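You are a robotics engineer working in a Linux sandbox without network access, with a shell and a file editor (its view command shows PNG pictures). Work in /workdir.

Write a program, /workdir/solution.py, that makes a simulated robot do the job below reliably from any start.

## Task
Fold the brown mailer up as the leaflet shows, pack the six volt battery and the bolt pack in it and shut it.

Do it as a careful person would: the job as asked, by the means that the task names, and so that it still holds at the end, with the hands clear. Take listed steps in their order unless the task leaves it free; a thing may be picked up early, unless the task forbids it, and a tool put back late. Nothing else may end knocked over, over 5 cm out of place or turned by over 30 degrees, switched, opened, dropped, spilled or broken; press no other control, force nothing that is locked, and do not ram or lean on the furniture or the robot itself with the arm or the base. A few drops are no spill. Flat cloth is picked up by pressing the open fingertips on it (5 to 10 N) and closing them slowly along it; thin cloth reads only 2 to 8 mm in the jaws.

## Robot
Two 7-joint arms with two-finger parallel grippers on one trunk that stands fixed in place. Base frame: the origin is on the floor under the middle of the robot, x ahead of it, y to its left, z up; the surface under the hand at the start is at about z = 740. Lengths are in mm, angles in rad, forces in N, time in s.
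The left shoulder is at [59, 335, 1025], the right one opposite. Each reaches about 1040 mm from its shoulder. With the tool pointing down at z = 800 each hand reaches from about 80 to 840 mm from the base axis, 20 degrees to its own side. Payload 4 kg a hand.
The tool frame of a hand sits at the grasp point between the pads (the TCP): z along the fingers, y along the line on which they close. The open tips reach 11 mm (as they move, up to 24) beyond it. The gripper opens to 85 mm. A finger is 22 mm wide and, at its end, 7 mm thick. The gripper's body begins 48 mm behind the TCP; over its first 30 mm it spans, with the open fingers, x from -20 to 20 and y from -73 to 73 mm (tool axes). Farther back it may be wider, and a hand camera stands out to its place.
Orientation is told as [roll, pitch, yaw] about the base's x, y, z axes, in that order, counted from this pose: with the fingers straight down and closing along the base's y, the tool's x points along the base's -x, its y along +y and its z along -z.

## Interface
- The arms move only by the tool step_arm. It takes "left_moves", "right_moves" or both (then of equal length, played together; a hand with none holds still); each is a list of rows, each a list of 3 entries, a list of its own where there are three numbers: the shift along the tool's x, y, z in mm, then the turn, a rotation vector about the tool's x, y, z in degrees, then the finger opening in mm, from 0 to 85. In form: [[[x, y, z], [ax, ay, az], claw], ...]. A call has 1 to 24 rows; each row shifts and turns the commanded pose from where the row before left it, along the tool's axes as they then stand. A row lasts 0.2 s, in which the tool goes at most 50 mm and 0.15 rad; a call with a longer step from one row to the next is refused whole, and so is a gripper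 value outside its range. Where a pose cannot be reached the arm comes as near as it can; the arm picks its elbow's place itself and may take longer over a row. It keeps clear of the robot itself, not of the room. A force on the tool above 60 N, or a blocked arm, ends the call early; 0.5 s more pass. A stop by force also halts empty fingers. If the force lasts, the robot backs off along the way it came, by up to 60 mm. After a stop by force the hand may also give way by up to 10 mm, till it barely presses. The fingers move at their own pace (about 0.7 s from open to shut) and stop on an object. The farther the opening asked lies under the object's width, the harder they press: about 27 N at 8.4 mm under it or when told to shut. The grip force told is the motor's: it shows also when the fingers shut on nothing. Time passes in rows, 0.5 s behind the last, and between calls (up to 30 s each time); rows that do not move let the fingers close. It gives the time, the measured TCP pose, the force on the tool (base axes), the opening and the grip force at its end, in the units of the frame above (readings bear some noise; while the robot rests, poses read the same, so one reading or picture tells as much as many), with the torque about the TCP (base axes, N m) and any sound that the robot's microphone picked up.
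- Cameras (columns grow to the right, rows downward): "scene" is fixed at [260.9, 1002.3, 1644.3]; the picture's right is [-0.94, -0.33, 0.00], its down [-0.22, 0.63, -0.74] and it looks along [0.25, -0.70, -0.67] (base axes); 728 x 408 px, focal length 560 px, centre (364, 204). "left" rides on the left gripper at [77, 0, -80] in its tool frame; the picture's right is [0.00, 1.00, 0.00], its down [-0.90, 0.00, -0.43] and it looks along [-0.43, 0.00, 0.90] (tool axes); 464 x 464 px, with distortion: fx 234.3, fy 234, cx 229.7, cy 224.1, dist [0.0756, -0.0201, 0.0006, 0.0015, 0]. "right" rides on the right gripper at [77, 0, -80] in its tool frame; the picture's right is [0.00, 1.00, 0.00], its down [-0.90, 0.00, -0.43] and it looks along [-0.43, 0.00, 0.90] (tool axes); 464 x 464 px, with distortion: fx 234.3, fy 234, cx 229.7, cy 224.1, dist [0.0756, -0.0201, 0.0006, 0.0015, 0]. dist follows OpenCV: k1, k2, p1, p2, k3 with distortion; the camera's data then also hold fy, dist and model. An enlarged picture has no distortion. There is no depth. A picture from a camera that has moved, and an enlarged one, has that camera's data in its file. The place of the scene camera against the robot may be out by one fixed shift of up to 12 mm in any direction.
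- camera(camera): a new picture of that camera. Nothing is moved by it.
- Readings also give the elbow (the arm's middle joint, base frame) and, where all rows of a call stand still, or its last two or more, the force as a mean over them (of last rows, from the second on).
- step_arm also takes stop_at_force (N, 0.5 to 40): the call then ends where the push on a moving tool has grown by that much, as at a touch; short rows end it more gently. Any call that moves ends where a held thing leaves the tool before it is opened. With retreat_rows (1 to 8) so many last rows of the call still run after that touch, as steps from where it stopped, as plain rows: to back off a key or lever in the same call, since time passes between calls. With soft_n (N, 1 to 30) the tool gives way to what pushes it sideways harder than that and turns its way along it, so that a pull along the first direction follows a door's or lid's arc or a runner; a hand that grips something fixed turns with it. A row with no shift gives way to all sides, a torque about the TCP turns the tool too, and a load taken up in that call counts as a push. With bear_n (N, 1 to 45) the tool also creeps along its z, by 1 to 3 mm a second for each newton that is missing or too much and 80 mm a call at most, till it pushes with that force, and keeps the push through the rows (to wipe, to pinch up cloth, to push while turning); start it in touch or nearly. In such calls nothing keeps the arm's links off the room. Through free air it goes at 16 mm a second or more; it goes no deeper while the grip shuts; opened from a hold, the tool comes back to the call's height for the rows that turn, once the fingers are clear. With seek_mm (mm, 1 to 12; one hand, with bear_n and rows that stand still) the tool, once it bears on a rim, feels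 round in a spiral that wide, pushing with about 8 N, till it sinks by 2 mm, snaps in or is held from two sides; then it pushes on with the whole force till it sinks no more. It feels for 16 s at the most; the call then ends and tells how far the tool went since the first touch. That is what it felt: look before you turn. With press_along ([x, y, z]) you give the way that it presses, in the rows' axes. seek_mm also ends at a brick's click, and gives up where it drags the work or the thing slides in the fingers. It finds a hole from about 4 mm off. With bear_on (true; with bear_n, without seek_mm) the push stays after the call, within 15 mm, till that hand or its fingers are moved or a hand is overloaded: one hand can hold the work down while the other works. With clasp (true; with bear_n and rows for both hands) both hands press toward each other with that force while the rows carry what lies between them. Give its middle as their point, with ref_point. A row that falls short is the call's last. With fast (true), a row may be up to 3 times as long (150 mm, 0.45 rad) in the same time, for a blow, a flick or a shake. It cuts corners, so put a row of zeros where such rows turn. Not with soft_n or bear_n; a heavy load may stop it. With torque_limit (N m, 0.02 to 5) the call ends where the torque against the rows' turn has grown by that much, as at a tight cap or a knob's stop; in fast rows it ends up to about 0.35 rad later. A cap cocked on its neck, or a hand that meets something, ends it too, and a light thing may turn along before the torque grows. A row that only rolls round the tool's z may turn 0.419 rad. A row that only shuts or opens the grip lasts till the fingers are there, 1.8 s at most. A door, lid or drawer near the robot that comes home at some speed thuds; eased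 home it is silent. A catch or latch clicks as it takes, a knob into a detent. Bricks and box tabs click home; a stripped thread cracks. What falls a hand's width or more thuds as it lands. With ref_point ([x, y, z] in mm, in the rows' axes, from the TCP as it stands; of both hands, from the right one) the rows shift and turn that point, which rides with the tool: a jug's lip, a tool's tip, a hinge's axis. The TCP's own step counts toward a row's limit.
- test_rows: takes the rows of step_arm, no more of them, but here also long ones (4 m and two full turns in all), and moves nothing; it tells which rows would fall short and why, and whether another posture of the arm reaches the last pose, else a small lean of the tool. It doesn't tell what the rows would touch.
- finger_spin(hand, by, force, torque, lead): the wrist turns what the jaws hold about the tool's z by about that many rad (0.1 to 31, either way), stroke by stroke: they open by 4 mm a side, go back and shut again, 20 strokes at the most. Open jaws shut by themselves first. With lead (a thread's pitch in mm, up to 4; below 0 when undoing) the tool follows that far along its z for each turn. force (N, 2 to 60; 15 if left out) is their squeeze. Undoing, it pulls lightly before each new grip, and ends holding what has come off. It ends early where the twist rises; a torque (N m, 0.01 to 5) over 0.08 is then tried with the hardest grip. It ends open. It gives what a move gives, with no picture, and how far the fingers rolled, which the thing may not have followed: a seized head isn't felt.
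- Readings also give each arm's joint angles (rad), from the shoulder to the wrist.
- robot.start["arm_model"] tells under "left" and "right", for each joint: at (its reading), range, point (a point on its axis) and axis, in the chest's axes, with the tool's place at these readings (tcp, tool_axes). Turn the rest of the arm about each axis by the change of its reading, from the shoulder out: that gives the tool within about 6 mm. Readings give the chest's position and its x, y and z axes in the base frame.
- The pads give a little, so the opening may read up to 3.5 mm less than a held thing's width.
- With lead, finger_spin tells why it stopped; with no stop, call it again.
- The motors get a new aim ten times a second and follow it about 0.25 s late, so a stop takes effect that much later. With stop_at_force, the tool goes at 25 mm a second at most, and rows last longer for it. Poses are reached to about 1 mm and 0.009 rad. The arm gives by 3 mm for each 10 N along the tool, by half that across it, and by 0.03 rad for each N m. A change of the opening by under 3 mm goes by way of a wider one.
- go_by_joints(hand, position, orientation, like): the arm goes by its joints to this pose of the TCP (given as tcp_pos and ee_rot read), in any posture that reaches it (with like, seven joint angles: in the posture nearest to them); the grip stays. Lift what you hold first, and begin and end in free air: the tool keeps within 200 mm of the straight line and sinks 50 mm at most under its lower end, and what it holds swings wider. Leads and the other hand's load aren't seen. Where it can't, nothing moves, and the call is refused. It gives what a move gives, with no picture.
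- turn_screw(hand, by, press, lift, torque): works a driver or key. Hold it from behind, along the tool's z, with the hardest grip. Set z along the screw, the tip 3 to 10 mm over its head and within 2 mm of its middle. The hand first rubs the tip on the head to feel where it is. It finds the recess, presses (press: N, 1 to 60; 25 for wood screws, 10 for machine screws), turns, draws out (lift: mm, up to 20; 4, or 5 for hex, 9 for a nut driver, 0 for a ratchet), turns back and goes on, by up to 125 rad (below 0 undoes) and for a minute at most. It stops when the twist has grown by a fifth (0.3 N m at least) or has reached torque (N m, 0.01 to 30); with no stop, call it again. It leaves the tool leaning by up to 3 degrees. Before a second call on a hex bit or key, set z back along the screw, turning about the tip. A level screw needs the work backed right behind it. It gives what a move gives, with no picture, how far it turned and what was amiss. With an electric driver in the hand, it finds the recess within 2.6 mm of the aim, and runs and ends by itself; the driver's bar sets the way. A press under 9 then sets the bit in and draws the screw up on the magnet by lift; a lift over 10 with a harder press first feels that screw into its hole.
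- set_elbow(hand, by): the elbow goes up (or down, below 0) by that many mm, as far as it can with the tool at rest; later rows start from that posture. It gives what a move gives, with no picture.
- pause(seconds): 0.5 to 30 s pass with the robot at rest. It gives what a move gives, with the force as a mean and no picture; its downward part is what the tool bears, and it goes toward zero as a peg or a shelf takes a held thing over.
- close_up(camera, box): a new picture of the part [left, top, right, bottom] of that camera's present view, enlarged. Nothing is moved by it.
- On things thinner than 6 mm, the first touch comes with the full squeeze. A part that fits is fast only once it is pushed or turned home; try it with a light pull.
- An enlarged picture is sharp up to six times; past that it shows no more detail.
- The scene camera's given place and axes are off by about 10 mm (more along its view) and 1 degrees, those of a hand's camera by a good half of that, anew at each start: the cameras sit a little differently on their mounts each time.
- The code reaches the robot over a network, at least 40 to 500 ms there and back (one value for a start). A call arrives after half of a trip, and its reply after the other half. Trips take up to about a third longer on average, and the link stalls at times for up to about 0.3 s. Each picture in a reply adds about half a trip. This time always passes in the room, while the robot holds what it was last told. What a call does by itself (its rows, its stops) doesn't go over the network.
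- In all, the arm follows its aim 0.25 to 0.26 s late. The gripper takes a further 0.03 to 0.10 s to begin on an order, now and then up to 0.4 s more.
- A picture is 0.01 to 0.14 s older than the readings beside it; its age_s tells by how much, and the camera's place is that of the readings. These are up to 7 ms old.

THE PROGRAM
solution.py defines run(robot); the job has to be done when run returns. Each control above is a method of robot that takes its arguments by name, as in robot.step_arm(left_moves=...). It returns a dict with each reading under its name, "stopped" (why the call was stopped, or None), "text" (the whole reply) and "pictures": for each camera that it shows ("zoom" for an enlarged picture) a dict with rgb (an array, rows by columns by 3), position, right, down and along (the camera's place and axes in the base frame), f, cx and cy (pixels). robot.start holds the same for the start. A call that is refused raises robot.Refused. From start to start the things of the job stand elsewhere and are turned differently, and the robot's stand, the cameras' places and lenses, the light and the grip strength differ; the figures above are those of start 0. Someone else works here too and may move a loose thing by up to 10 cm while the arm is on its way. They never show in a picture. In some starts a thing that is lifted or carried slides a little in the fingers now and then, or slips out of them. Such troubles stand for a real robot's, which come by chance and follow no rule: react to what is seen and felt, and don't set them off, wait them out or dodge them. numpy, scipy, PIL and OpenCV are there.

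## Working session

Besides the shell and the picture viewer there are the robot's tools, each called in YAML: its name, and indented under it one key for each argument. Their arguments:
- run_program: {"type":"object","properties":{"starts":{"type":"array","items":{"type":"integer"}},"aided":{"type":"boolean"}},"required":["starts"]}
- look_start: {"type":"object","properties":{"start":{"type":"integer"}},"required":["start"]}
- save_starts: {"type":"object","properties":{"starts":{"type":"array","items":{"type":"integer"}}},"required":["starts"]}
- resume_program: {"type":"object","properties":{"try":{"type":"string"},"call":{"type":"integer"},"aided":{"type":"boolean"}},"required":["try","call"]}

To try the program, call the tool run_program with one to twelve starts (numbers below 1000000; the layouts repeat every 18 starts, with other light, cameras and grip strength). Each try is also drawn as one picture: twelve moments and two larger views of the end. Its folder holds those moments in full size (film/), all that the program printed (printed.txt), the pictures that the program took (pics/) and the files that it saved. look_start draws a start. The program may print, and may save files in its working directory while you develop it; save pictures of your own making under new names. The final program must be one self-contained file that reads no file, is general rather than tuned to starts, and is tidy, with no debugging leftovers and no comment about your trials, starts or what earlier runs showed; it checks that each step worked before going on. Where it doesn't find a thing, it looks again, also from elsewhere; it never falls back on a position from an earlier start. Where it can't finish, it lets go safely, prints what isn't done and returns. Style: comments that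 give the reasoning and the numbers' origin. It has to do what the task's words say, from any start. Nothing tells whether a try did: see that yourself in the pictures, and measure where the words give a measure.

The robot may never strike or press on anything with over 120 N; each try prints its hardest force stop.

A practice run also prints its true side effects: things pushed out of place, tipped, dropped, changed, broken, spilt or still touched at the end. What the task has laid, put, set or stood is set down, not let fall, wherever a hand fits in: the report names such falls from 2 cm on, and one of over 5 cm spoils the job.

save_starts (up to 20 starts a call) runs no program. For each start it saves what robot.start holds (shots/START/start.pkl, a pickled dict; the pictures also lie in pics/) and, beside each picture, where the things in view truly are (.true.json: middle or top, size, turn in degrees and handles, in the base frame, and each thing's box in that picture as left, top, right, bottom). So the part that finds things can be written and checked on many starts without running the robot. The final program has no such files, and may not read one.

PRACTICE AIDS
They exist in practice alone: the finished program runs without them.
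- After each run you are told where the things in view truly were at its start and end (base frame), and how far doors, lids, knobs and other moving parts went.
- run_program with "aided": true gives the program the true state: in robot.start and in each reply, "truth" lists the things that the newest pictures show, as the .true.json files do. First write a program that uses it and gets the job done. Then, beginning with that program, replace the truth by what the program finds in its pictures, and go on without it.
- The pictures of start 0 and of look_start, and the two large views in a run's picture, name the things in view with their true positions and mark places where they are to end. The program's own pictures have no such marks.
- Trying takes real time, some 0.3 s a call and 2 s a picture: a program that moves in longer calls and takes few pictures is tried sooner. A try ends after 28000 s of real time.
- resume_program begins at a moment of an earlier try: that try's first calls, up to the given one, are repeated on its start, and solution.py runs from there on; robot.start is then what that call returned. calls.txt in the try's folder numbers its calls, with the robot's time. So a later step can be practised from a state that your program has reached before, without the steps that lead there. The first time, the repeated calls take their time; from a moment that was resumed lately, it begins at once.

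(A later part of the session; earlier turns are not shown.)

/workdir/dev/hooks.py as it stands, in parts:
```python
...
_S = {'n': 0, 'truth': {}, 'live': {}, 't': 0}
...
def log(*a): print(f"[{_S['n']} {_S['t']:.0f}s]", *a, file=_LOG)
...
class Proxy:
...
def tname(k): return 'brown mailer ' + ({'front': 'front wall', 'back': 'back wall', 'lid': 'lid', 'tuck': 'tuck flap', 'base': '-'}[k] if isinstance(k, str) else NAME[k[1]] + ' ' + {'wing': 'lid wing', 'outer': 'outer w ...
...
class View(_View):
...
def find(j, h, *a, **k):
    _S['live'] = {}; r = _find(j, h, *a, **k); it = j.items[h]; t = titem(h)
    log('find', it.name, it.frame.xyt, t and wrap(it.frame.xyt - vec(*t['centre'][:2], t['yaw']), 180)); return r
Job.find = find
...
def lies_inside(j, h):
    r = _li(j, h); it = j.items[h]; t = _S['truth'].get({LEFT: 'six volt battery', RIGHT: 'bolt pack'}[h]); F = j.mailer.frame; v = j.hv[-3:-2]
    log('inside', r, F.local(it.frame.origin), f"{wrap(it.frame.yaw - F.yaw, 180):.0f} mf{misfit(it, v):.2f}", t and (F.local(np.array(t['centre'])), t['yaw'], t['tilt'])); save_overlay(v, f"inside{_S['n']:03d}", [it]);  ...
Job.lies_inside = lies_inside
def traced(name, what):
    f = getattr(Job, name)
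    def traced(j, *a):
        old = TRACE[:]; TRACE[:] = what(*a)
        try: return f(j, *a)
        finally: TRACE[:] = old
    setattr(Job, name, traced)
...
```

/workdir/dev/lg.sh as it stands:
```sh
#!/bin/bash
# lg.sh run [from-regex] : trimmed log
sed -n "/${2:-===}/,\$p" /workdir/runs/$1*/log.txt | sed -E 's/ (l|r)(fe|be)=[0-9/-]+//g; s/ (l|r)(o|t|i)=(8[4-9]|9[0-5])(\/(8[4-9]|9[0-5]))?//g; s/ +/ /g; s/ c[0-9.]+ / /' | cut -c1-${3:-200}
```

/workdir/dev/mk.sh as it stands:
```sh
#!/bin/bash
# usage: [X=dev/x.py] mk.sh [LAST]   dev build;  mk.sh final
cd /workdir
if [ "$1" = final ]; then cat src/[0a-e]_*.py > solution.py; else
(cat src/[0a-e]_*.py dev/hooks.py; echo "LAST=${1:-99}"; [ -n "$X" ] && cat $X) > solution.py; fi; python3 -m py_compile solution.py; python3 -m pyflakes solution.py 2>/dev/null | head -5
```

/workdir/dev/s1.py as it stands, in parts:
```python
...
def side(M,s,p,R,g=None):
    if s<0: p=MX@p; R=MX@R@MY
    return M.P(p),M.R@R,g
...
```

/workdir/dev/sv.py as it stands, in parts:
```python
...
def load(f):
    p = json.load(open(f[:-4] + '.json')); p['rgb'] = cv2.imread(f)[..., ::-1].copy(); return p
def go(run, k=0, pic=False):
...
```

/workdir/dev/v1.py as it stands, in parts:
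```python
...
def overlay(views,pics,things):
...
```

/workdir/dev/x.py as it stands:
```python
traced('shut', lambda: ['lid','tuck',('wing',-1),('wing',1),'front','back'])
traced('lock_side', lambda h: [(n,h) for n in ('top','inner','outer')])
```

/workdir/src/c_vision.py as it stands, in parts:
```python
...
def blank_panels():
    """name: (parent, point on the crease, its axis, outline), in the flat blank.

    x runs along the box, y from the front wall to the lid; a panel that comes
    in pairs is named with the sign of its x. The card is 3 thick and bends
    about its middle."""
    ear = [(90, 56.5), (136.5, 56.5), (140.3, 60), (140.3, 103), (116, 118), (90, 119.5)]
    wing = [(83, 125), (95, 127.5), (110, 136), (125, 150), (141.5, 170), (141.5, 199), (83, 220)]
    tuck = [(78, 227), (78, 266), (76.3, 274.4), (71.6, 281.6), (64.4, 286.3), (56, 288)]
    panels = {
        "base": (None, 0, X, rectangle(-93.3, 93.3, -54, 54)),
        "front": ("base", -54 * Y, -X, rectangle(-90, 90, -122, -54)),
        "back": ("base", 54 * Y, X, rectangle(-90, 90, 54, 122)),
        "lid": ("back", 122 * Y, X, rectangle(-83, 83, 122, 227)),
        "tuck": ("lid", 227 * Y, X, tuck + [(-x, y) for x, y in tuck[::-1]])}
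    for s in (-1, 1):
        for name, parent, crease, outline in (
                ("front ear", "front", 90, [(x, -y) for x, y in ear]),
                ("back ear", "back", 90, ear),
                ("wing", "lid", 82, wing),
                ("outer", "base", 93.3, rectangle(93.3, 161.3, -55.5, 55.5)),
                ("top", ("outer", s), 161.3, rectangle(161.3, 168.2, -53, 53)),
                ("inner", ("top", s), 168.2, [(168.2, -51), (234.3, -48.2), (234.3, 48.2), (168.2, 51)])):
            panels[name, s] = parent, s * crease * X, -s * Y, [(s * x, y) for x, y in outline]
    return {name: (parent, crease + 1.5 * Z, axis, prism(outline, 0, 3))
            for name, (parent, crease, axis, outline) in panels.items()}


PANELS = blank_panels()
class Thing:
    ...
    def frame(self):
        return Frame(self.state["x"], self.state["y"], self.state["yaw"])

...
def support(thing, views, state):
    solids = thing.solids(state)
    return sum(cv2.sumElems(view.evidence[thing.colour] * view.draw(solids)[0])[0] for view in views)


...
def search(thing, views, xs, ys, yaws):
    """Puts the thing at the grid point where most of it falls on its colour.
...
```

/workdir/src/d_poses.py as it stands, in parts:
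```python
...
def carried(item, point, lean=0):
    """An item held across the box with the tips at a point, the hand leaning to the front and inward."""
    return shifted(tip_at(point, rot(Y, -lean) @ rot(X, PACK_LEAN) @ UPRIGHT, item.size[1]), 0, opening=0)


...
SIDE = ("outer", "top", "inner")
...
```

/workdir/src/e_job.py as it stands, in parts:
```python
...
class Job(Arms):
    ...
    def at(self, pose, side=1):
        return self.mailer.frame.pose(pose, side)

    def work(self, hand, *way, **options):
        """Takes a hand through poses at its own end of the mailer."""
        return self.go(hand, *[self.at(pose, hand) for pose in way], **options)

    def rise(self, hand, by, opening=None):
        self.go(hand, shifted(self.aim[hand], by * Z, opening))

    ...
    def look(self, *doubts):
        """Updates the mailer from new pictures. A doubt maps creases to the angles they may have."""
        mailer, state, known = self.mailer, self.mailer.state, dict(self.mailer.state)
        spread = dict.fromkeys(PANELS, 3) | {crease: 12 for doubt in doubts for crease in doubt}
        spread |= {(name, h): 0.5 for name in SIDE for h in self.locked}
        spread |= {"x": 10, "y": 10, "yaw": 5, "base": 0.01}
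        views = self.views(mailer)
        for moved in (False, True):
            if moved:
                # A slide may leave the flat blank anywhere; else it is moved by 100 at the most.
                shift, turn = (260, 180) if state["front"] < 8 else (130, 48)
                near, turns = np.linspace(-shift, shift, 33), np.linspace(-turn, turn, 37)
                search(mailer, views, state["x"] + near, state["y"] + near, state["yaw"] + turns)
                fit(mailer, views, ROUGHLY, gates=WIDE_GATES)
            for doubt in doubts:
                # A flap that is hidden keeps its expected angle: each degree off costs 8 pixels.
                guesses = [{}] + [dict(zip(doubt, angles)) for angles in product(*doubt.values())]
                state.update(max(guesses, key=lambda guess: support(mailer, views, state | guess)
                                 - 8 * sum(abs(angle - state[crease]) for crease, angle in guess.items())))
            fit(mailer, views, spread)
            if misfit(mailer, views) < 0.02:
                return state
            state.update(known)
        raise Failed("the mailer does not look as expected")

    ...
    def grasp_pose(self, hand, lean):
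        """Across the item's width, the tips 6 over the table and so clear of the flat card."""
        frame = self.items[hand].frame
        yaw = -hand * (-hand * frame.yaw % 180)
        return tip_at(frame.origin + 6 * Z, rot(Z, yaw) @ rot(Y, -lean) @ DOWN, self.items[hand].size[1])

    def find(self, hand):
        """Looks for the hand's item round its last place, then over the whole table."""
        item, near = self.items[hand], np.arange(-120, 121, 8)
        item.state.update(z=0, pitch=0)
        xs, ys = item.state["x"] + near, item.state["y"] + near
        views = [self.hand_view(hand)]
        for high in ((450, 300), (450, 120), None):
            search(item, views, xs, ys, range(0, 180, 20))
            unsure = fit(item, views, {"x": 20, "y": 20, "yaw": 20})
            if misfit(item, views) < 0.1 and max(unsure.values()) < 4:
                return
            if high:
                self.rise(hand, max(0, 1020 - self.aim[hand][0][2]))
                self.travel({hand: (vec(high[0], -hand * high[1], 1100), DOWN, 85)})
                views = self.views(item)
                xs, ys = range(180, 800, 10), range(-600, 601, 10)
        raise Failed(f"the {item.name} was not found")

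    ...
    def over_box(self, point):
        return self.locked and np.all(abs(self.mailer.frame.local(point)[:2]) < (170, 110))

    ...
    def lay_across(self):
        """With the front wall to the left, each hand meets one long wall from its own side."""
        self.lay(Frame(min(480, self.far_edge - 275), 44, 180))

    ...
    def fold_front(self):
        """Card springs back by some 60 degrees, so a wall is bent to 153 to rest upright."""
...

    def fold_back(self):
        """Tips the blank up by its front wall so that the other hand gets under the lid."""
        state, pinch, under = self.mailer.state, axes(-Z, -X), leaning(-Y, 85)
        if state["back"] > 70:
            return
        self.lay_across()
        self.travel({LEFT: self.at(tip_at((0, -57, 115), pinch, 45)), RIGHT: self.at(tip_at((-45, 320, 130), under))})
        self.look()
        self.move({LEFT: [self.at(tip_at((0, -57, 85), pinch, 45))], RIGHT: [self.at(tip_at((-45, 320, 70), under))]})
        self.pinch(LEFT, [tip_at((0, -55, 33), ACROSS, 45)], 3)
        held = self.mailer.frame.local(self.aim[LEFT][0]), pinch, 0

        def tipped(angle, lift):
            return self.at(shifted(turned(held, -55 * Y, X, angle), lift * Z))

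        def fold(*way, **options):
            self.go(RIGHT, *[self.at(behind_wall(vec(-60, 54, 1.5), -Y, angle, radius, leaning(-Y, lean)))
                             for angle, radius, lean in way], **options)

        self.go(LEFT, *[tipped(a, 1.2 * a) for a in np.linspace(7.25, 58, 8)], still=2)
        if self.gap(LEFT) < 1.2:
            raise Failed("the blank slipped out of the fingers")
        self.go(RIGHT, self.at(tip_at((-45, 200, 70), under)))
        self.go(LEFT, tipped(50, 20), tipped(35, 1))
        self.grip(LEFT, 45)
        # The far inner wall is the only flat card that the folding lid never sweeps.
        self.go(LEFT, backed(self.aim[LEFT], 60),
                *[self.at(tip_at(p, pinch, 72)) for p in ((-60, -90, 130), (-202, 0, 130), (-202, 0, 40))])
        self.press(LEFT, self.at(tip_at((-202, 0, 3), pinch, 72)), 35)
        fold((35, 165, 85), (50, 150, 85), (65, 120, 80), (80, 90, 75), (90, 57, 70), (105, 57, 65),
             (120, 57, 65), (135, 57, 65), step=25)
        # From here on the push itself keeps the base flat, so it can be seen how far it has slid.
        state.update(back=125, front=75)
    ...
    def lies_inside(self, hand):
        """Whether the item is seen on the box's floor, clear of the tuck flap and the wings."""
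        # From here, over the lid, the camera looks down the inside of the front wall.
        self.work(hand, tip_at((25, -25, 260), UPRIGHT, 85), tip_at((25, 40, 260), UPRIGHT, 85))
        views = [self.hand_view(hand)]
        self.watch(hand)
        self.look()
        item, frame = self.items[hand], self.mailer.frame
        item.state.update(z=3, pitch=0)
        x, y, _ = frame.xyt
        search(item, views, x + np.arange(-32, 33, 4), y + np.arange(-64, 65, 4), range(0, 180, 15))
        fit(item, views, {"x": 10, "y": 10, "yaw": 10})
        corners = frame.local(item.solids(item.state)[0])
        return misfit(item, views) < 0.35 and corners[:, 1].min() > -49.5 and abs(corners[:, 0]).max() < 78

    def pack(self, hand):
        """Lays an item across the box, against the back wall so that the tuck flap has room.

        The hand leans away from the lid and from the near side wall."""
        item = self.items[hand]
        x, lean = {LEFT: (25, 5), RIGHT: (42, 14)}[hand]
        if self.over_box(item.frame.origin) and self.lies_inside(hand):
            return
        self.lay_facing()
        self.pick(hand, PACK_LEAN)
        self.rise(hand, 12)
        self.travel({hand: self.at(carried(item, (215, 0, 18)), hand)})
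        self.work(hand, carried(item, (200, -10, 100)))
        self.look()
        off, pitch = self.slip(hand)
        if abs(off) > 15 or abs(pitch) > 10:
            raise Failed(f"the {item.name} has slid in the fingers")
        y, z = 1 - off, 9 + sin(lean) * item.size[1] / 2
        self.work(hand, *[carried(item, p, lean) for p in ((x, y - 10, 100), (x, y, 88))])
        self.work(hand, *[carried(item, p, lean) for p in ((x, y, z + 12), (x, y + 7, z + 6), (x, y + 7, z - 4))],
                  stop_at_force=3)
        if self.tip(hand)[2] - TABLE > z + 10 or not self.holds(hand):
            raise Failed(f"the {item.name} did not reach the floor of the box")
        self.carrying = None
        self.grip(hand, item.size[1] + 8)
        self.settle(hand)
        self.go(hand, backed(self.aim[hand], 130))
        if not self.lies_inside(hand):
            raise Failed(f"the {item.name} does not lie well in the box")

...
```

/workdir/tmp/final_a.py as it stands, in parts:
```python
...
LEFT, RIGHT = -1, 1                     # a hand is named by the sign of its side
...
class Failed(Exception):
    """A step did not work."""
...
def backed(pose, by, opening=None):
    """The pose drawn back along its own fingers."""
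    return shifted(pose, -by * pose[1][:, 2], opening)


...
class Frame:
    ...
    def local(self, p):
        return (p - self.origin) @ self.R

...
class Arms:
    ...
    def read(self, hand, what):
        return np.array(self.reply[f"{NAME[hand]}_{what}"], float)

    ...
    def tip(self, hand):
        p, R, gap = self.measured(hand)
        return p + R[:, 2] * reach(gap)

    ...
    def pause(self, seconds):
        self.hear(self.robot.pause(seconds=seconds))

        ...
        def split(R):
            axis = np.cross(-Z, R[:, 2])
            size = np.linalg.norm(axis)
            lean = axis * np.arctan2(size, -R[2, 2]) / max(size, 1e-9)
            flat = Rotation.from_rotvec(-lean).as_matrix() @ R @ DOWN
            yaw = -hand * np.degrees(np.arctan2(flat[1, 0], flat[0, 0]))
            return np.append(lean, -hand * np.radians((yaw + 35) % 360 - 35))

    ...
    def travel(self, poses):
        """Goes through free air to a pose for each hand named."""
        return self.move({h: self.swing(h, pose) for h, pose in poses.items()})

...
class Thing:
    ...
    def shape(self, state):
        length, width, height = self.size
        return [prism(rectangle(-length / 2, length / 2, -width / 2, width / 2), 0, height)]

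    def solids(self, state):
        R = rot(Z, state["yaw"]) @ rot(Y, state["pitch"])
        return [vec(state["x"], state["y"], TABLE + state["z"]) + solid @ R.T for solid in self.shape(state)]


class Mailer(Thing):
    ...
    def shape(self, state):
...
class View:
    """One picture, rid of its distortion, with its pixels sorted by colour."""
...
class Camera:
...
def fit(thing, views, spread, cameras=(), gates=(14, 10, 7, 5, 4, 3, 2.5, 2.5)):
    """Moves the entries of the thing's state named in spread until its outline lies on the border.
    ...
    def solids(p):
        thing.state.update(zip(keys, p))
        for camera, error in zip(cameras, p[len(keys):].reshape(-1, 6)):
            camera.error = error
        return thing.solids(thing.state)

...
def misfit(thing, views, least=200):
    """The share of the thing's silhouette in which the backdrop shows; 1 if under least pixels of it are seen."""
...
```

```bash
cd /workdir; cat > dev/x_tip.py <<'E'
_tr = Proxy.trace
def trace(s):
    o = _tr(s); T = _S['truth']
    T2 = {}
    for c in ('scene', 'right'):
        r = s.r.camera(camera=c); T2.update({x['name']: x for x in r.get('truth') or []}); _S['n'] += 1
    F = JOB[0].mailer.frame
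    return o + ' ' + ' '.join(f"{k}{F.local(np.array(T2[tname(k)]['centre']))}" for k in ('back', 'lid', 'tuck') if tname(k) in T2)
Proxy.trace = trace
traced('fold_back', lambda *a: ['front', 'back', 'lid', 'tuck'])
E
sed -i 's/if misfit(item, views) < 0.1 and max/if misfit(item, views) < 0.35 and max/' src/e_job.py
X=dev/x_tip.py dev/mk.sh 5
```

```text
(no output)
```

run_program:
  starts: [109,120,108]
  aided: true

```text
start 109: the simulator could not run this start; take another

start 120: the simulator could not run this start; take another

start 108: the simulator could not run this start; take another
```

```bash
cd /workdir; ls runs | tail -4; df -h /workdir /tmp | cat; du -sh runs; python3 -m py_compile solution.py && echo ok; wc -l solution.py
```

```text
049_start118
049_start119
049_start120
049_start125
Filesystem      Size  Used Avail Use% Mounted on
/dev/vda        252G  4.6G   77G   6% /
/dev/vda        252G  4.6G   77G   6% /
3.2G	runs
ok
1460 solution.py
```

run_program:
  starts: [109]
  aided: true

```text
start 109: the program ran to its end; ended at 216 s after 176 calls; force stops 0; side effects: none; picture: runs/051_start109/film.png
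truly, at the start (base frame, mm): brown mailer middle [454.0, -105.0, 741.0], turned -161.0 degrees; six volt battery middle [381.0, 178.0, 752.0], turned 3.0 degrees; brown mailer inside top [455.0, -108.0, 743.0], turned -161.0 degrees; bolt pack middle [555.0, -489.0, 749.0], turned 43.0 degrees; brown mailer front wall middle [425.0, -22.0, 741.0], turned to 0.0 degrees (shut 90.0, open 0.0); brown mailer left front ear middle [533.0, 15.0, 741.0], turned to -0.0 degrees (shut 90.0, open 0.0); brown mailer left outer wall middle [574.0, -63.0, 741.0], turned to -0.0 degrees (shut 90.0, open 0.0); brown mailer right front ear middle [318.0, -60.0, 741.0], turned to -0.0 degrees (shut 90.0, open 0.0); brown mailer left wall top middle [610.0, -50.0, 741.0], turned to 0.0 degrees (shut 90.0, open 0.0); brown mailer left inner wall middle [644.0, -38.0, 741.0], turned to 0.0 degrees (shut 90.0, open 0.0); brown mailer right lid wing middle [410.0, -304.0, 741.0], turned to 0.0 degrees (shut 90.0, open 0.0); brown mailer tuck flap middle [539.0, -347.0, 741.0], turned to -0.0 degrees (shut 90.0, open 0.0); brown mailer right outer wall middle [334.0, -147.0, 741.0], turned to -0.0 degrees (shut 90.0, open 0.0); brown mailer left back ear middle [590.0, -149.0, 741.0], turned to 0.0 degrees (shut 90.0, open 0.0); brown mailer back wall middle [483.0, -188.0, 741.0], turned to -0.0 degrees (shut 90.0, open 0.0); brown mailer lid middle [512.0, -269.0, 741.0], turned to -0.0 degrees (shut 90.0, open 0.0)
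truly, at the end (base frame, mm): brown mailer middle [490.0, 56.0, 741.0], turned -179.0 degrees; six volt battery middle [379.0, 425.0, 752.0], turned 20.0 degrees; brown mailer inside top [490.0, 52.0, 743.0], turned -179.0 degrees; bolt pack middle [555.0, -489.0, 749.0], turned 43.0 degrees; brown mailer tuck flap middle [490.0, -1.0, 945.0], turned to 0.3 degrees (shut 90.0, open 0.0); brown mailer lid middle [490.0, 0.0, 862.0], turned to 0.4 degrees (shut 90.0, open 0.0); brown mailer right lid wing middle [383.0, -1.0, 862.0], turned to 0.0 degrees (shut 90.0, open 0.0); brown mailer left lid wing middle [597.0, 1.0, 862.0], turned to 0.1 degrees (shut 90.0, open 0.0); brown mailer front wall middle [489.0, 120.0, 774.0], turned to 72.2 degrees (shut 90.0, open 0.0); brown mailer back wall middle [490.0, 1.0, 776.0], turned to 88.8 degrees (shut 90.0, open 0.0); brown mailer right front ear middle [375.0, 122.0, 772.0], turned to -7.9 degrees (shut 90.0, open 0.0); brown mailer right back ear middle [377.0, -6.0, 774.0], turned to -16.4 degrees (shut 90.0, open 0.0); brown mailer left front ear middle [603.0, 124.0, 771.0], turned to -8.3 degrees (shut 90.0, open 0.0); brown mailer left back ear middle [603.0, -4.0, 774.0], turned to -16.4 degrees (shut 90.0, open 0.0); brown mailer right outer wall middle [362.0, 55.0, 742.0], turned to 0.2 degrees (shut 90.0, open 0.0); brown mailer right wall top middle [325.0, 54.0, 742.0], turned to 0.0 degrees (shut 90.0, open 0.0)
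truly, parts that move: brown mailer front wall turns from 90 (shut) to 0 (open) degrees: 0 at the start, 0 to 145.4 on the way, 72.2 at the end; brown mailer left front ear turns from 90 (shut) to 0 (open) degrees: -0 at the start, -24.5 to -0 on the way, -8.3 at the end; brown mailer left outer wall turns from 90 (shut) to 0 (open) degrees: -0 at the start, -2.5 to 0.2 on the way, 0 at the end; brown mailer right front ear turns from 90 (shut) to 0 (open) degrees: -0 at the start, -24.5 to -0 on the way, -7.9 at the end; brown mailer left wall top turns from 90 (shut) to 0 (open) degrees: 0 at the start, -0.9 to 6.5 on the way, -0.2 at the end; brown mailer left inner wall turns from 90 (shut) to 0 (open) degrees: 0 at the start, 0 to 7.4 on the way, 0.2 at the end; brown mailer right lid wing turns from 90 (shut) to 0 (open) degrees: 0 at the start, 0 to 0 on the way, 0 at the end; brown mailer tuck flap turns from 90 (shut) to 0 (open) degrees: -0 at the start, -0 to 0.3 on the way, 0.3 at the end
Not done: folding the right ears, folding the left ears, locking the left side, locking the right side, packing the battery, packing the bolt pack, folding the left wing, folding the right wing, shutting the lid.
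```

```bash
cd /workdir; dev/lg.sh 051_start109 '=== 4' 260 | head -40; grep -h "tuck flap" runs/049_start109/printed.txt | head -2; grep -l . runs/049_start109/*.txt
```

```text
[70 115s] === 4 folding the back wall
[74 122s] . fold_back l F[ 1. 0.1 -0.1] g45.6 tip[ 2.7 -80.6 127.3] r F[-0.1 0.4 -0.5] g0.0 tip[-44.8 317.8 131. ] |T F=85.0 B=0.0 lid=-0.0 tuck=0.0 [ 487.9 37. -175.1] t0 back[ 0.8 88.2 2. ] lid[ 0. 174.6 2. ] tuck[ -0.1 256.9 2. ]
[78 123s] . fold_back l F[-1.1 -0.3 -0.3] g45.6 tip[ -0.1 -57.4 115. ] r F[-0.6 0. -0.5] g0.0 tip[-44.8 317.9 131. ] |T F=85.0 B=0.0 lid=-0.0 tuck=0.0 [ 487.9 37.1 -175.1] t0 back[ 0.8 88.2 2. ] lid[ 0. 174.6 2. ] tuck[ -0.1 256.9 2. ]
[81 123s] look fold_back mf0.002 [488.5 37.5 184.8] err[ 0.6 0.3 -0.1] tilt0 F=85/85
[85 125s] . fold_back l F[-1.1 -0.3 0.2] g45.6 tip[ 1.1 -58.1 84.3] r F[-1.1 0.3 0.1] g0.0 tip[-45.9 319.8 69.5] |T F=85.0 B=0.0 lid=-0.0 tuck=0.0 [ 487.9 37.1 -175.1] t0 back[ 0.9 88.7 2. ] lid[ 0. 175.1 2. ] tuck[ -0.2 257.4 2. ]
[89 128s] . pinch l F[0.2 0.2 0.1] g45.6 tip[ 1.5 -54.5 34.9] |T F=85.0 B=0.0 lid=-0.0 tuck=0.0 [ 487.9 37.1 -175.1] t0 back[ 0.9 88.7 2. ] lid[ 0. 175.1 2. ] tuck[ -0.2 257.4 2. ]
[93 130s] . grip l F[-0.3 -0.5 -0.5] g2.9 tip[ 1.3 -54.4 32.6] |T F=90.2 B=0.0 lid=0.0 tuck=0.0 [ 487.7 37.9 -175.3] t0 back[ 0.8 87.7 2. ] lid[ 0.9 174. 2. ] tuck[ 0.7 256.3 2. ]
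[97 133s] . fold_back l F[ 0.2 -0.5 -0.3] g2.9 tip[ -0.4 -82. 86. ] |T F=44.1 B=-0.3 lid=-0.0 tuck=0.0 [ 488.8 39.8 -175.3] t12 back[-0.6 83.8 98. ] lid[ -0.6 168.1 115. ] tuck[ 0.2 249.3 132. ]
[101 134s] . fold_back r F[-0.3 0.3 -0.3] g0.0 tip[-44.5 199.8 70.5] |T F=44.1 B=-0.3 lid=-0.0 tuck=0.0 [ 488.8 40. -175.3] t12 back[-0.6 83.8 98. ] lid[ -0.6 168.1 115. ] tuck[ 0.2 249.3 132. ]
[105 136s] . fold_back l F[-0.5 0.7 -1.4] g2.9 tip[ 0.1 -73. 28.3] |T F=72.1 B=0.1 lid=0.7 tuck=0.3 [ 488.2 40.4 -175. ] t17 back[-0.8 80.8 45. ] lid[ -1. 163.1 71. ] tuck[ -1.4 242.4 97. ]
[109 137s] . grip l F[ 0.1 -1.1 0.6] g44.7 tip[ 0.2 -74.5 29.5] |T F=72.1 B=0.1 lid=0.7 tuck=0.3 [ 488.2 40.6 -175. ] t17 back[-0.8 80.8 44. ] lid[ -1. 163.1 71. ] tuck[ -1.5 241.4 97. ]
[113 141s] . fold_back l F[ 1.1 0.5 -0.1] g72.2 tip[-201. -1.2 39.7] |T F=72.1 B=0.1 lid=0.7 tuck=0.3 [ 488. 41.7 -174.9] t17 back[ 0.1 79.7 44. ] lid[ -1.1 162.1 70. ] tuck[ -1.6 240.4 96. ]
[117 142s] . press l F[-1.2 -1.2 2.5] g72.5 tip[-201.6 2.9 6.8] |T F=72.1 B=11.5 lid=7.1 tuck=0.3 [ 491. 48. -176.8] t12 back[-3.1 77. 49. ] lid[ -5.4 158.4 76. ] tuck[ -9. 236. 105.]
[121 145s] . bear l F[-14.3 2.5 33.3] g78.2 tip[-201.9 3.9 1.9] |T F=72.1 B=14.3 lid=8.9 tuck=0.3 [ 491.5 47. -176.9] t11 back[-3. 78. 45.] lid[ -6.3 159.5 74. ] tuck[-11. 235.2 106. ]
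[125 148s] . fold r F[ 1.5 -2.7 0.9] g0.0 tip[-58.3 11.2 51.4] |T F=72.1 B=126.9 lid=1.3 tuck=0.3 [ 488.7 49.1 -177.6] t0 back[ 0.3 21.5 29. ] lid[ -2.1 -31.5 97. ] tuck[ -4.4 -82.5 162. ]
[128 148s] look fold_back mf0.000 [490.2 48.3 182.8] err[ 1.5 -0.8 0.4] tilt0 F=76/72 B=126/127 tuck=4/0
[132 151s] . fold r F[-0.2 -9. 18.7] g0.0 tip[-60. 0.3 45.7] |T F=72.1 B=143.1 lid=0.9 tuck=0.3 [ 490.4 56. -179.4] t0 back[ 0. 18.3 22. ] lid[ -2.4 -51.6 72. ] tuck[ -4.6 -118.6 120. ]
[135 151s] look fold_back mf0.000 [491.4 54.1 181.2] err[ 1. -1.9 0.6] tilt0 F=76/72 B=143/145 rw=-3/0
[139 177s] . pause |T F=72.2 B=149.4 lid=0.9 tuck=0.3 [ 490.4 56. -179.4] t0 back[ 0.9 22.1 19. ] lid[ 0.3 -51.9 62. ] tuck[ -0.2 -123.9 103. ]
[143 180s] . fold r F[ 0.1 -0.4 -0.3] g0.0 tip[-58.4 79.5 44.1] |T F=72.2 B=89.1 lid=0.4 tuck=0.3 [ 490.4 56. -179.4] t0 back[ 1.6 52.1 36. ] lid[ 1.6 53.1 122. ] tuck[ 1.6 54.1 205. ]
[147 182s] . fold_back r F[ 0.2 0. -0.7] g0.0 tip[-59. 177.7 74.1] |T F=72.2 B=89.1 lid=0.4 tuck=0.3 [ 490.4 56. -179.4] t0 back[ 1.6 52.1 36. ] lid[ 1.6 53.1 122. ] tuck[ 1.6 54.1 205. ]
[148 183s] STOP let_go in row 3 (left hand): the held thing left the tool; the commanded pose is now the 
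[151 183s] . let_go l F[0.3 0.8 1.1] g72.3 tip[-199. 6. 6.9] |T F=72.2 B=88.8 lid=0.4 tuck=0.3 [ 489.6 56. -179.4] t0 back[ 2.6 53.1 36. ] lid[ 2.6 54.1 122. ] tuck[ 2.6 55.1 205. ]
[157 185s] . let_go l F[ 0.1 0.7 -0.7] g72.3 tip[-203.7 6.7 140.2] |T B=88.8 lid=0.4 tuck=0.3 [ 489.6 56. -179.4] t0 back[ 2.6 53.1 36. ] lid[ 2.6 54.1 122. ] tuck[ 2.6 55.1 205. ]
[161 187s] . let_go r F[ 0.5 -0.6 0.7] g0.0 tip[-59.8 262.5 154. ] |T F=72.2 B=88.8 lid=0.4 tuck=0.3 [ 489.6 56. -179.4] t0 back[ 2.6 53.1 36. ] lid[ 2.6 54.1 122. ] tuck[ 2.6 55.1 205. ]
[165 193s] . inspect l F[ 0.5 0.1 -0.4] g60.3 tip[ 10.4 -230.2 228.9] r F[ 0.1 0.5 -0.1] g60.4 tip[ 46.1 260.9 237.8] |T F=72.2 B=88.8 lid=0.4 tuck=0.3 [ 489.6 56. -179.4] t0 back[ 2.6 53.1 36. ] lid[ 2.6 54.1 122. ] tuck[ 2.6 55.1 205. ]
[169 195s] . inspect l F[ 1.3 -1.3 -0.4] g60.3 tip[ 36.4 -261.7 241.7] r F[-0.4 -0.4 0.5] g60.4 tip[ 46. 260.8 237.7] |T F=72.2 B=88.8 lid=0.4 tuck=0.3 [ 489.6 56. -179.4] t0 back[ 2.6 53.1 36. ] lid[ 2.6 54.1 122. ] tuck[ 2.6 55.1 205. ]
[172 195s] look inspect mf0.000 [490.4 55.9 180.5] err[ 0.8 -0.1 -0.1] tilt0 F=75/72 B=87/89 lid=3/0
[176 216s] . run |T lid=0.4 tuck=0.3 F=72.2 B=88.8 [ 489.6 56. -179.4] t0 back[ 0.8 54.9 36. ] lid[ 0.8 55.9 122. ] tuck[ 0.9 56.9 205. ]
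[176 216s] === end
runs/049_start109/calls.txt
runs/049_start109/printed.txt
```

```bash
cd /workdir; cat > tmp/f2.py <<'E'
import sys; sys.argv=['x']
exec(open('/workdir/dev/sv.py').read().split("if __name__ == '__main__':\n    for r")[0])
views,m=go('049_start109')
cam=views[-1].camera
d='/workdir/runs/049_start109/'
vs=[View(c,load(d+'pics/'+n)) for c,n in ((views[0].camera,'090_left.png'),(views[1].camera,'091_right.png'),(cam,'092_zoom.png'))]
m.state.update(x=488,y=38,yaw=185,front=85)
fit(m,vs,{'x':20,'y':20,'yaw':8,'front':20},gates=(24,16,12,10,7,5,4,3)); print({k:round(v,1) for k,v in m.state.items() if abs(v)>.5},misfit(m,vs))
p=load(d+'pics/000_scene.png'); im=cv2.imread(d+'film/07_133s.png')[...,::-1]; print(im.shape,p['rgb'].shape)
h=im.shape[1]*408//728; o=(im.shape[0]-h)//2
p['rgb']=cv2.resize(im[o:o+h],(728,408)); v=View(cam,p)
m.state.update(z=80,base=10,front=44)
print(fit(m,[v],{'z':30,'base':15,'front':20,'y':3,'x':3,'yaw':3},gates=(24,16,12,10,7,5,4,3))); print({k:round(v,1) for k,v in m.state.items() if abs(v)>.5},misfit(m,[v]))
print(m.solids(m.state)[4][:,2].max()-740)
cv2.imwrite('/workdir/tmp/v.png',cv2.resize(overlay([v],[p],[m])[0],(1100,616)))
E
python3 tmp/f2.py; for r in runs/04[5678]_*; do grep -h -A30 '=== 4' $r/log.txt 2>/dev/null | grep 'look fold_back' | sed -n 2p | grep -o 'F=[0-9/]*' | tr '\n' ' '; done
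```

```text
049_start109 [458. -60. 200.] [ 454.51 -105.13  199.16] [0. 0. 0. 0. 0. 0. 0.] 0.0 [-0.11 -0.02] [-0.13 -0.07] [-0.16 -0.04]
{'x': np.float64(485.9), 'y': np.float64(37.1), 'yaw': np.float64(184.7), 'front': np.float64(85.3)} 0.00398458386073255
(400, 640, 3) (408, 728, 3)
{'z': np.float64(1.497251708601997), 'base': np.float64(0.2984763118818248), 'front': np.float64(1.7661433595598834), 'y': np.float64(2.414437601624977), 'x': np.float64(1.015930507424366), 'yaw': np.float64(0.23972386690776995)}
{'x': np.float64(487.1), 'y': np.float64(35.5), 'yaw': np.float64(185.0), 'z': np.float64(70.2), 'front': np.float64(31.1)} 0.0
73.80496286648793
F=73/72 F=75/72 F=72/72 F=76/72 F=76/72 F=72/72 F=73/71 F=75/72 F=74/72 F=73/72 F=76/72 F=74/73 F=73/72 F=71/73 
```

View /workdir/tmp/v.png

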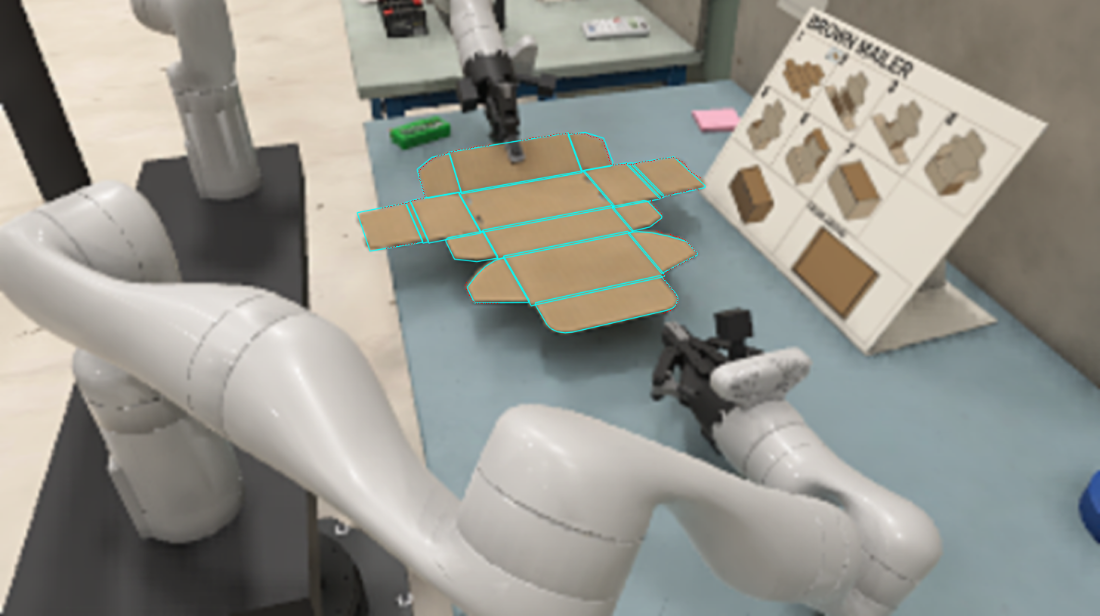

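```bash
cd /workdir; cat > solution.py <<'E'
def run(robot):
    for i in range(3):
        T = {x['name']: x for x in robot.camera(camera='scene').get('truth') or []}
        print({k[13:]: (v.get('now'), v['centre'], v.get('tilt')) for k, v in T.items() if k in ('brown mailer', 'brown mailer front wall', 'brown mailer tuck flap')})
        robot.pause(seconds=0.5)
    print(robot.start['text'][:900])
E
```

```text
(no output)
```

resume_program:
  try: "049_start109"
  call: 79
  aided: true

```text
start 109: the program ran to its end; ended at 134 s after 6 calls; force stops 0; side effects: post box front is still touched; picture: runs/052_start109/film.png
truly, at the start (base frame, mm): brown mailer middle [454.0, -105.0, 741.0], turned -161.0 degrees; six volt battery middle [381.0, 178.0, 752.0], turned 3.0 degrees; brown mailer inside top [455.0, -108.0, 743.0], turned -161.0 degrees; bolt pack middle [555.0, -489.0, 749.0], turned 43.0 degrees; brown mailer front wall middle [425.0, -22.0, 741.0], turned to 0.0 degrees (shut 90.0, open 0.0); brown mailer left front ear middle [533.0, 15.0, 741.0], turned to -0.0 degrees (shut 90.0, open 0.0); brown mailer left outer wall middle [574.0, -63.0, 741.0], turned to -0.0 degrees (shut 90.0, open 0.0); brown mailer right front ear middle [318.0, -60.0, 741.0], turned to -0.0 degrees (shut 90.0, open 0.0); brown mailer left wall top middle [610.0, -50.0, 741.0], turned to 0.0 degrees (shut 90.0, open 0.0); brown mailer left inner wall middle [644.0, -38.0, 741.0], turned to 0.0 degrees (shut 90.0, open 0.0); brown mailer right lid wing middle [410.0, -304.0, 741.0], turned to 0.0 degrees (shut 90.0, open 0.0); brown mailer tuck flap middle [539.0, -347.0, 741.0], turned to -0.0 degrees (shut 90.0, open 0.0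); brown mailer right outer wall middle [334.0, -147.0, 741.0], turned to -0.0 degrees (shut 90.0, open 0.0); brown mailer left back ear middle [590.0, -149.0, 741.0], turned to 0.0 degrees (shut 90.0, open 0.0); brown mailer back wall middle [483.0, -188.0, 741.0], turned to -0.0 degrees (shut 90.0, open 0.0); brown mailer lid middle [512.0, -269.0, 741.0], turned to -0.0 degrees (shut 90.0, open 0.0)
truly, at the end (base frame, mm): brown mailer middle [486.0, 39.0, 820.0], turned -176.0 degrees; six volt battery middle [373.0, 423.0, 752.0], turned 21.0 degrees; brown mailer inside top [486.0, 35.0, 822.0], turned -176.0 degrees; brown mailer front wall middle [480.0, 120.0, 827.0], turned to 44.1 degrees (shut 90.0, open 0.0); brown mailer left front ear middle [593.0, 129.0, 822.0], turned to -11.2 degrees (shut 90.0, open 0.0); brown mailer right front ear middle [367.0, 114.0, 823.0], turned to -11.2 degrees (shut 90.0, open 0.0); brown mailer tuck flap middle [503.0, -213.0, 871.0], turned to 0.0 degrees (shut 90.0, open 0.0); brown mailer left outer wall middle [613.0, 47.0, 819.0], turned to 0.1 degrees (shut 90.0, open 0.0); brown mailer right outer wall middle [359.0, 30.0, 820.0], turned to 0.0 degrees (shut 90.0, open 0.0); brown mailer back wall middle [492.0, -47.0, 838.0], turned to -0.3 degrees (shut 90.0, open 0.0); brown mailer lid middle [497.0, -132.0, 855.0], turned to -0.0 degrees (shut 90.0, open 0.0); brown mailer left lid wing middle [604.0, -124.0, 855.0], turned to 0.2 degrees (shut 90.0, open 0.0); brown mailer left wall top middle [650.0, 50.0, 819.0], turned to 0.0 degrees (shut 90.0, open 0.0); brown mailer right wall top middle [321.0, 28.0, 820.0], turned to -0.0 degrees (shut 90.0, open 0.0); brown mailer left back ear middle [605.0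, -38.0, 837.0], turned to 0.1 degrees (shut 90.0, open 0.0); brown mailer right back ear middle [378.0, -53.0, 838.0], turned to 0.1 degrees (shut 90.0, open 0.0)
truly, parts that move: brown mailer front wall turns from 90 (shut) to 0 (open) degrees: 0 at the start, 0 to 145.9 on the way, 44.1 at the end; brown mailer left front ear turns from 90 (shut) to 0 (open) degrees: -0 at the start, -25.9 to -0 on the way, -11.2 at the end; brown mailer left outer wall turns from 90 (shut) to 0 (open) degrees: -0 at the start, -0 to 0.1 on the way, 0.1 at the end; brown mailer right front ear turns from 90 (shut) to 0 (open) degrees: -0 at the start, -25.9 to -0 on the way, -11.2 at the end; brown mailer left wall top turns from 90 (shut) to 0 (open) degrees: 0 at the start, 0 to 0 on the way, 0 at the end; brown mailer left inner wall turns from 90 (shut) to 0 (open) degrees: 0 at the start, 0 to 0 on the way, 0 at the end; brown mailer right lid wing turns from 90 (shut) to 0 (open) degrees: 0 at the start, 0 to 0 on the way, 0 at the end; brown mailer tuck flap turns from 90 (shut) to 0 (open) degrees: -0 at the start, -0 to -0 on the way, 0 at the end
{'': (None, [486.0, 39.0, 820.0], 12), 'front wall': (44.2, [480.0, 120.0, 827.0], None), 'tuck flap': (0.0, [503.0, -213.0, 872.0], None)}
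{'': (None, [486.0, 39.0, 820.0], 12), 'front wall': (44.2, [480.0, 120.0, 827.0], None), 'tuck flap': (0.0, [503.0, -213.0, 871.0], None)}
{'': (None, [486.0, 39.0, 820.0], 12), 'front wall': (44.2, [480.0, 120.0, 827.0], None), 'tuck flap': (0.0, [503.0, -213.0, 871.0], None)}
time: 130.0
left_tcp_pos: [479.3, 137.5, 838.0]
left_ee_rot: [1.009, 0.0, -3.068]
left_ft_force: [0.4, 0.0, 0.0]
left_mean force: [0.18, 0.27, -0.6]
left_moment: [0.13, -0.01, 0.01]
left_finger_gap: 2.9
left_grip_force: 26.0
left_joint angles: [-0.838, 1.257, -1.098, 1.977, 0.03, 0.4, 0.091]
left_elbow: [319.1, 630.8, 1156.8]
right_tcp_pos: [557.8, -302.7, 812.5]
right_ee_rot: [-0.07, 1.482, -1.559]
right_ft_force: [0.5, -0.7, -0.4]
right_mean force: [-0.46, 0.07, -0.11]
right_moment: [-0.02, -0.04, 0.04]
right_finger_gap: 0.0
right_grip_force: 24.6
right_joint angles: [-0.862, 1.597, -0.88, 1.121, -0.295, 1.452, 2.185]
right_elbow: [329.5, -653.2, 1018.7]
left joints allow a turn about the tool's z of: [4.014, -4.189]
chest position: [0.0, 0.0, 1024.8]
chest axes: [[1.0, 0.0, 0.0], [0.0, 1.0, 0.0], [0.0, 0.0, 1.0]]
```

```bash
cd /workdir; cp -r src src_v3; python3 - <<'E'
import re
def sub(f,a,b):
    s=open(f).read(); assert s.count(a)==1,(f,a,s.count(a)); open(f,'w').write(s.replace(a,b))
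C,J='src/c_vision.py','src/e_job.py'
sub(C,'"base": (None, 0, X,','"base": (None, -54 * Y, X,')
sub(J,'''        spread = dict.fromkeys(PANELS, 3) | {crease: 12 for doubt in doubts for crease in doubt}
        spread |= {(name, h): 0.5 for name in SIDE for h in self.locked}
        spread |= {"x": 10, "y": 10, "yaw": 5, "base": 0.01}
''','''        spread = dict.fromkeys(PANELS, 3) | {"x": 10, "y": 10, "yaw": 5, "base": 0.01}
        spread |= {crease: 12 for doubt in doubts for crease in doubt}
        spread |= {(name, h): 0.5 for name in SIDE for h in self.locked}
''')
sub(J,'''    def fold_back(self):
''','''    def lid_end_height(self, lift):
        """How high the far end hangs while the blank is held up; its weight opens the front crease."""
        state, lying = self.mailer.state, dict(self.mailer.state)
        state.update(z=lift, base=12, front=44)
        try:
            self.look({"base": range(-15, 31, 5)}, {"front": range(15, 70, 5)}, {"lid": range(-30, 1, 10)})
            corners = self.mailer.frame.local(np.vstack(self.mailer.solids(state)))
            return corners[corners[:, 1].argmax(), 2]
        finally:
            state.update(lying)

    def fold_back(self):
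''')
sub(J,'''        if state["back"] > 70:
            return
        self.lay_across()
''','''        if state["back"] > 70:
            return
        self.fold_front()
        self.lay_across()
''')
sub(J,'''            raise Failed("the blank slipped out of the fingers")
''','''            raise Failed("the blank slipped out of the fingers")
        # The end has to pass over the fingers, which reach up to 81, and under the camera.
        self.rise(LEFT, np.clip(135 - self.lid_end_height(70), 0, 150))
''')
# items
sub(J,'''            search(item, views, xs, ys, range(0, 180, 20))
            unsure = fit(item, views, {"x": 20, "y": 20, "yaw": 20})
            if misfit(item, views) < 0.35 and max(unsure.values()) < 4:
                return
''','''            if place_item(item, views, xs, ys):
                return
''')
sub(J,'''        search(item, views, x + np.arange(-32, 33, 4), y + np.arange(-64, 65, 4), range(0, 180, 15))
        fit(item, views, {"x": 10, "y": 10, "yaw": 10})
        corners = frame.local(item.solids(item.state)[0])
        return misfit(item, views) < 0.35 and corners[:, 1].min() > -49.5 and abs(corners[:, 0]).max() < 78
''','''        seen = place_item(item, views, x + np.arange(-32, 33, 4), y + np.arange(-64, 65, 4))
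        corners = frame.local(item.solids(item.state)[0])
        return seen and corners[:, 1].min() > -49.5 and abs(corners[:, 0]).max() < 78
''')
sub(J,'''        self.rise(hand, 12)
        self.travel({hand: self.at(carried(item, (215, 0, 18)), hand)})
        self.work(hand, carried(item, (200, -10, 100)))
''','''        # It is carried low for as long as may be, so that a slip would do no harm.
        if self.over_box(self.tip(hand)):
            self.rise(hand, 94)
        else:
            self.rise(hand, 12)
            self.travel({hand: self.at(carried(item, (215, 0, 18)), hand)})
        self.travel({hand: self.at(carried(item, (200, -10, 100)), hand)})
''')
s=open(C).read()
s+='''

def place_item(item, views, xs, ys):
    """Fits an item as lying flat or, after a fall, on its side. Tells whether it is seen."""
    length, *others = item.size
    fits = []
    for item.size in ((length, *others), (length, *others[::-1])):
        search(item, views, xs, ys, range(0, 180, 15))
        unsure = fit(item, views, {"x": 15, "y": 15, "yaw": 15})
        fits.append((support(item, views, item.state), item.size, dict(item.state), max(unsure.values())))
    _, item.size, item.state, unsure = max(fits, key=lambda found: found[0])
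    # Glare on a glossy label can bleach a good part of it to the backdrop's hue.
    return misfit(item, views) < 0.35 and unsure < 4
'''
open(C,'w').write(s)
E
sed -n '/def find/,/def set_down/p' src/e_job.py
```

```text
    def find(self, hand):
        """Looks for the hand's item round its last place, then over the whole table."""
        item, near = self.items[hand], np.arange(-120, 121, 8)
        item.state.update(z=0, pitch=0)
        xs, ys = item.state["x"] + near, item.state["y"] + near
        views = [self.hand_view(hand)]
        for high in ((450, 300), (450, 120), None):
            if place_item(item, views, xs, ys):
                return
            if high:
                self.rise(hand, max(0, 1020 - self.aim[hand][0][2]))
                self.travel({hand: (vec(high[0], -hand * high[1], 1100), DOWN, 85)})
                views = self.views(item)
                xs, ys = range(180, 800, 10), range(-600, 601, 10)
        raise Failed(f"the {item.name} was not found")

    def holds(self, hand):
        return abs(self.gap(hand) - self.items[hand].size[1]) < 7

    def pick(self, hand, lean):
        item = self.items[hand]
        for attempt in range(6):
            hover = backed(self.grasp_pose(hand, lean), 55, 85)
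            self.travel({hand: shifted(hover, 70 * Z)})
            self.go(hand, hover)
            self.find(hand)
            grasp = self.grasp_pose(hand, lean)
            if np.linalg.norm(backed(grasp, 55)[0] - self.aim[hand][0]) > 15:
                continue
            self.travel({hand: backed(grasp, 38, item.size[1] + 28)})
            if not self.go(hand, backed(grasp, 0, item.size[1] + 28), stop_at_force=8):
                self.grip(hand, 0)
                if self.holds(hand):
                    self.carrying = hand
                    return
                self.grip(hand, 85)
            self.rise(hand, 60)
        raise Failed(f"the {item.name} could not be gripped")

    def set_down(self, hand):
```

```bash
cd /workdir; python3 - <<'E'
def sub(f,a,b):
    s=open(f).read(); assert s.count(a)==1,(f,a,s.count(a)); open(f,'w').write(s.replace(a,b))
C,J='src/c_vision.py','src/e_job.py'
sub(C,'''    length, *others = item.size
    fits = []
    for item.size in ((length, *others), (length, *others[::-1])):
        search''','''    length, width, height = item.size
    fits = []
    for size in ((length, width, height), (length, height, width)):
        item.size = size
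        search''')
sub(J,'''            hover = backed(self.grasp_pose(hand, lean), 55, 85)
''','''            walls = 38 if self.over_box(item.frame.origin) else 0
            hover = backed(self.grasp_pose(hand, lean), 55 + walls, 85)
''')
sub(J,'''backed(grasp, 55)[0] - self''','''backed(grasp, 55 + walls)[0] - self''')
sub(J,'''backed(grasp, 38, item.size[1] + 28)''','''backed(grasp, 38 + walls, item.size[1] + 28)''')
sub(J,'''            self.rise(hand, 60)
        raise''','''            self.rise(hand, 60 + walls)
        raise''')
sub(J,'''        item.state.update(z=3, pitch=0)
        x, y, _ = frame.xyt
        seen = place_item(item, views, x + np.arange(-32, 33, 4), y + np.arange(-64, 65, 4))
        corners = frame.local(item.solids(item.state)[0])
        return seen and corners''','''        last = item.size, dict(item.state)
        item.state.update(z=3, pitch=0)
        x, y, _ = frame.xyt
        if not place_item(item, views, x + np.arange(-32, 33, 4), y + np.arange(-64, 65, 4)):
            item.size, item.state = last
            return False
        corners = frame.local(item.solids(item.state)[0])
        return corners''')
E
cat >> dev/hooks.py <<'E'
_leh = Job.lid_end_height
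def leh(j, lift):
    r = _leh(j, lift); log('lid end', round(r)); return r
Job.lid_end_height = leh
E
python3 - <<'E'
s=open('/workdir/dev/hooks.py').read()
s=s.replace("log('find', it.name, it.frame.xyt,","log('find', it.name, it.size, it.frame.xyt,").replace("log('inside', r, F.local","log('inside', r, it.size, F.local")
open('/workdir/dev/hooks.py','w').write(s)
E
dev/mk.sh; cat dev/sum.sh
```

```text
#!/bin/bash
for d in /workdir/runs/$1*; do echo "## $(basename $d)"; grep -E "FAILED|BAD|TEXT.*(thud|crack)|slip |inside |Traceback|Error" $d/log.txt | cut -c1-170; grep -E "look" $d/log.txt | tail -1 | sed -E 's/ (l|r)(fe|be|o|t|i)=[0-9/-]+//g' | cut -c1-170; done
```

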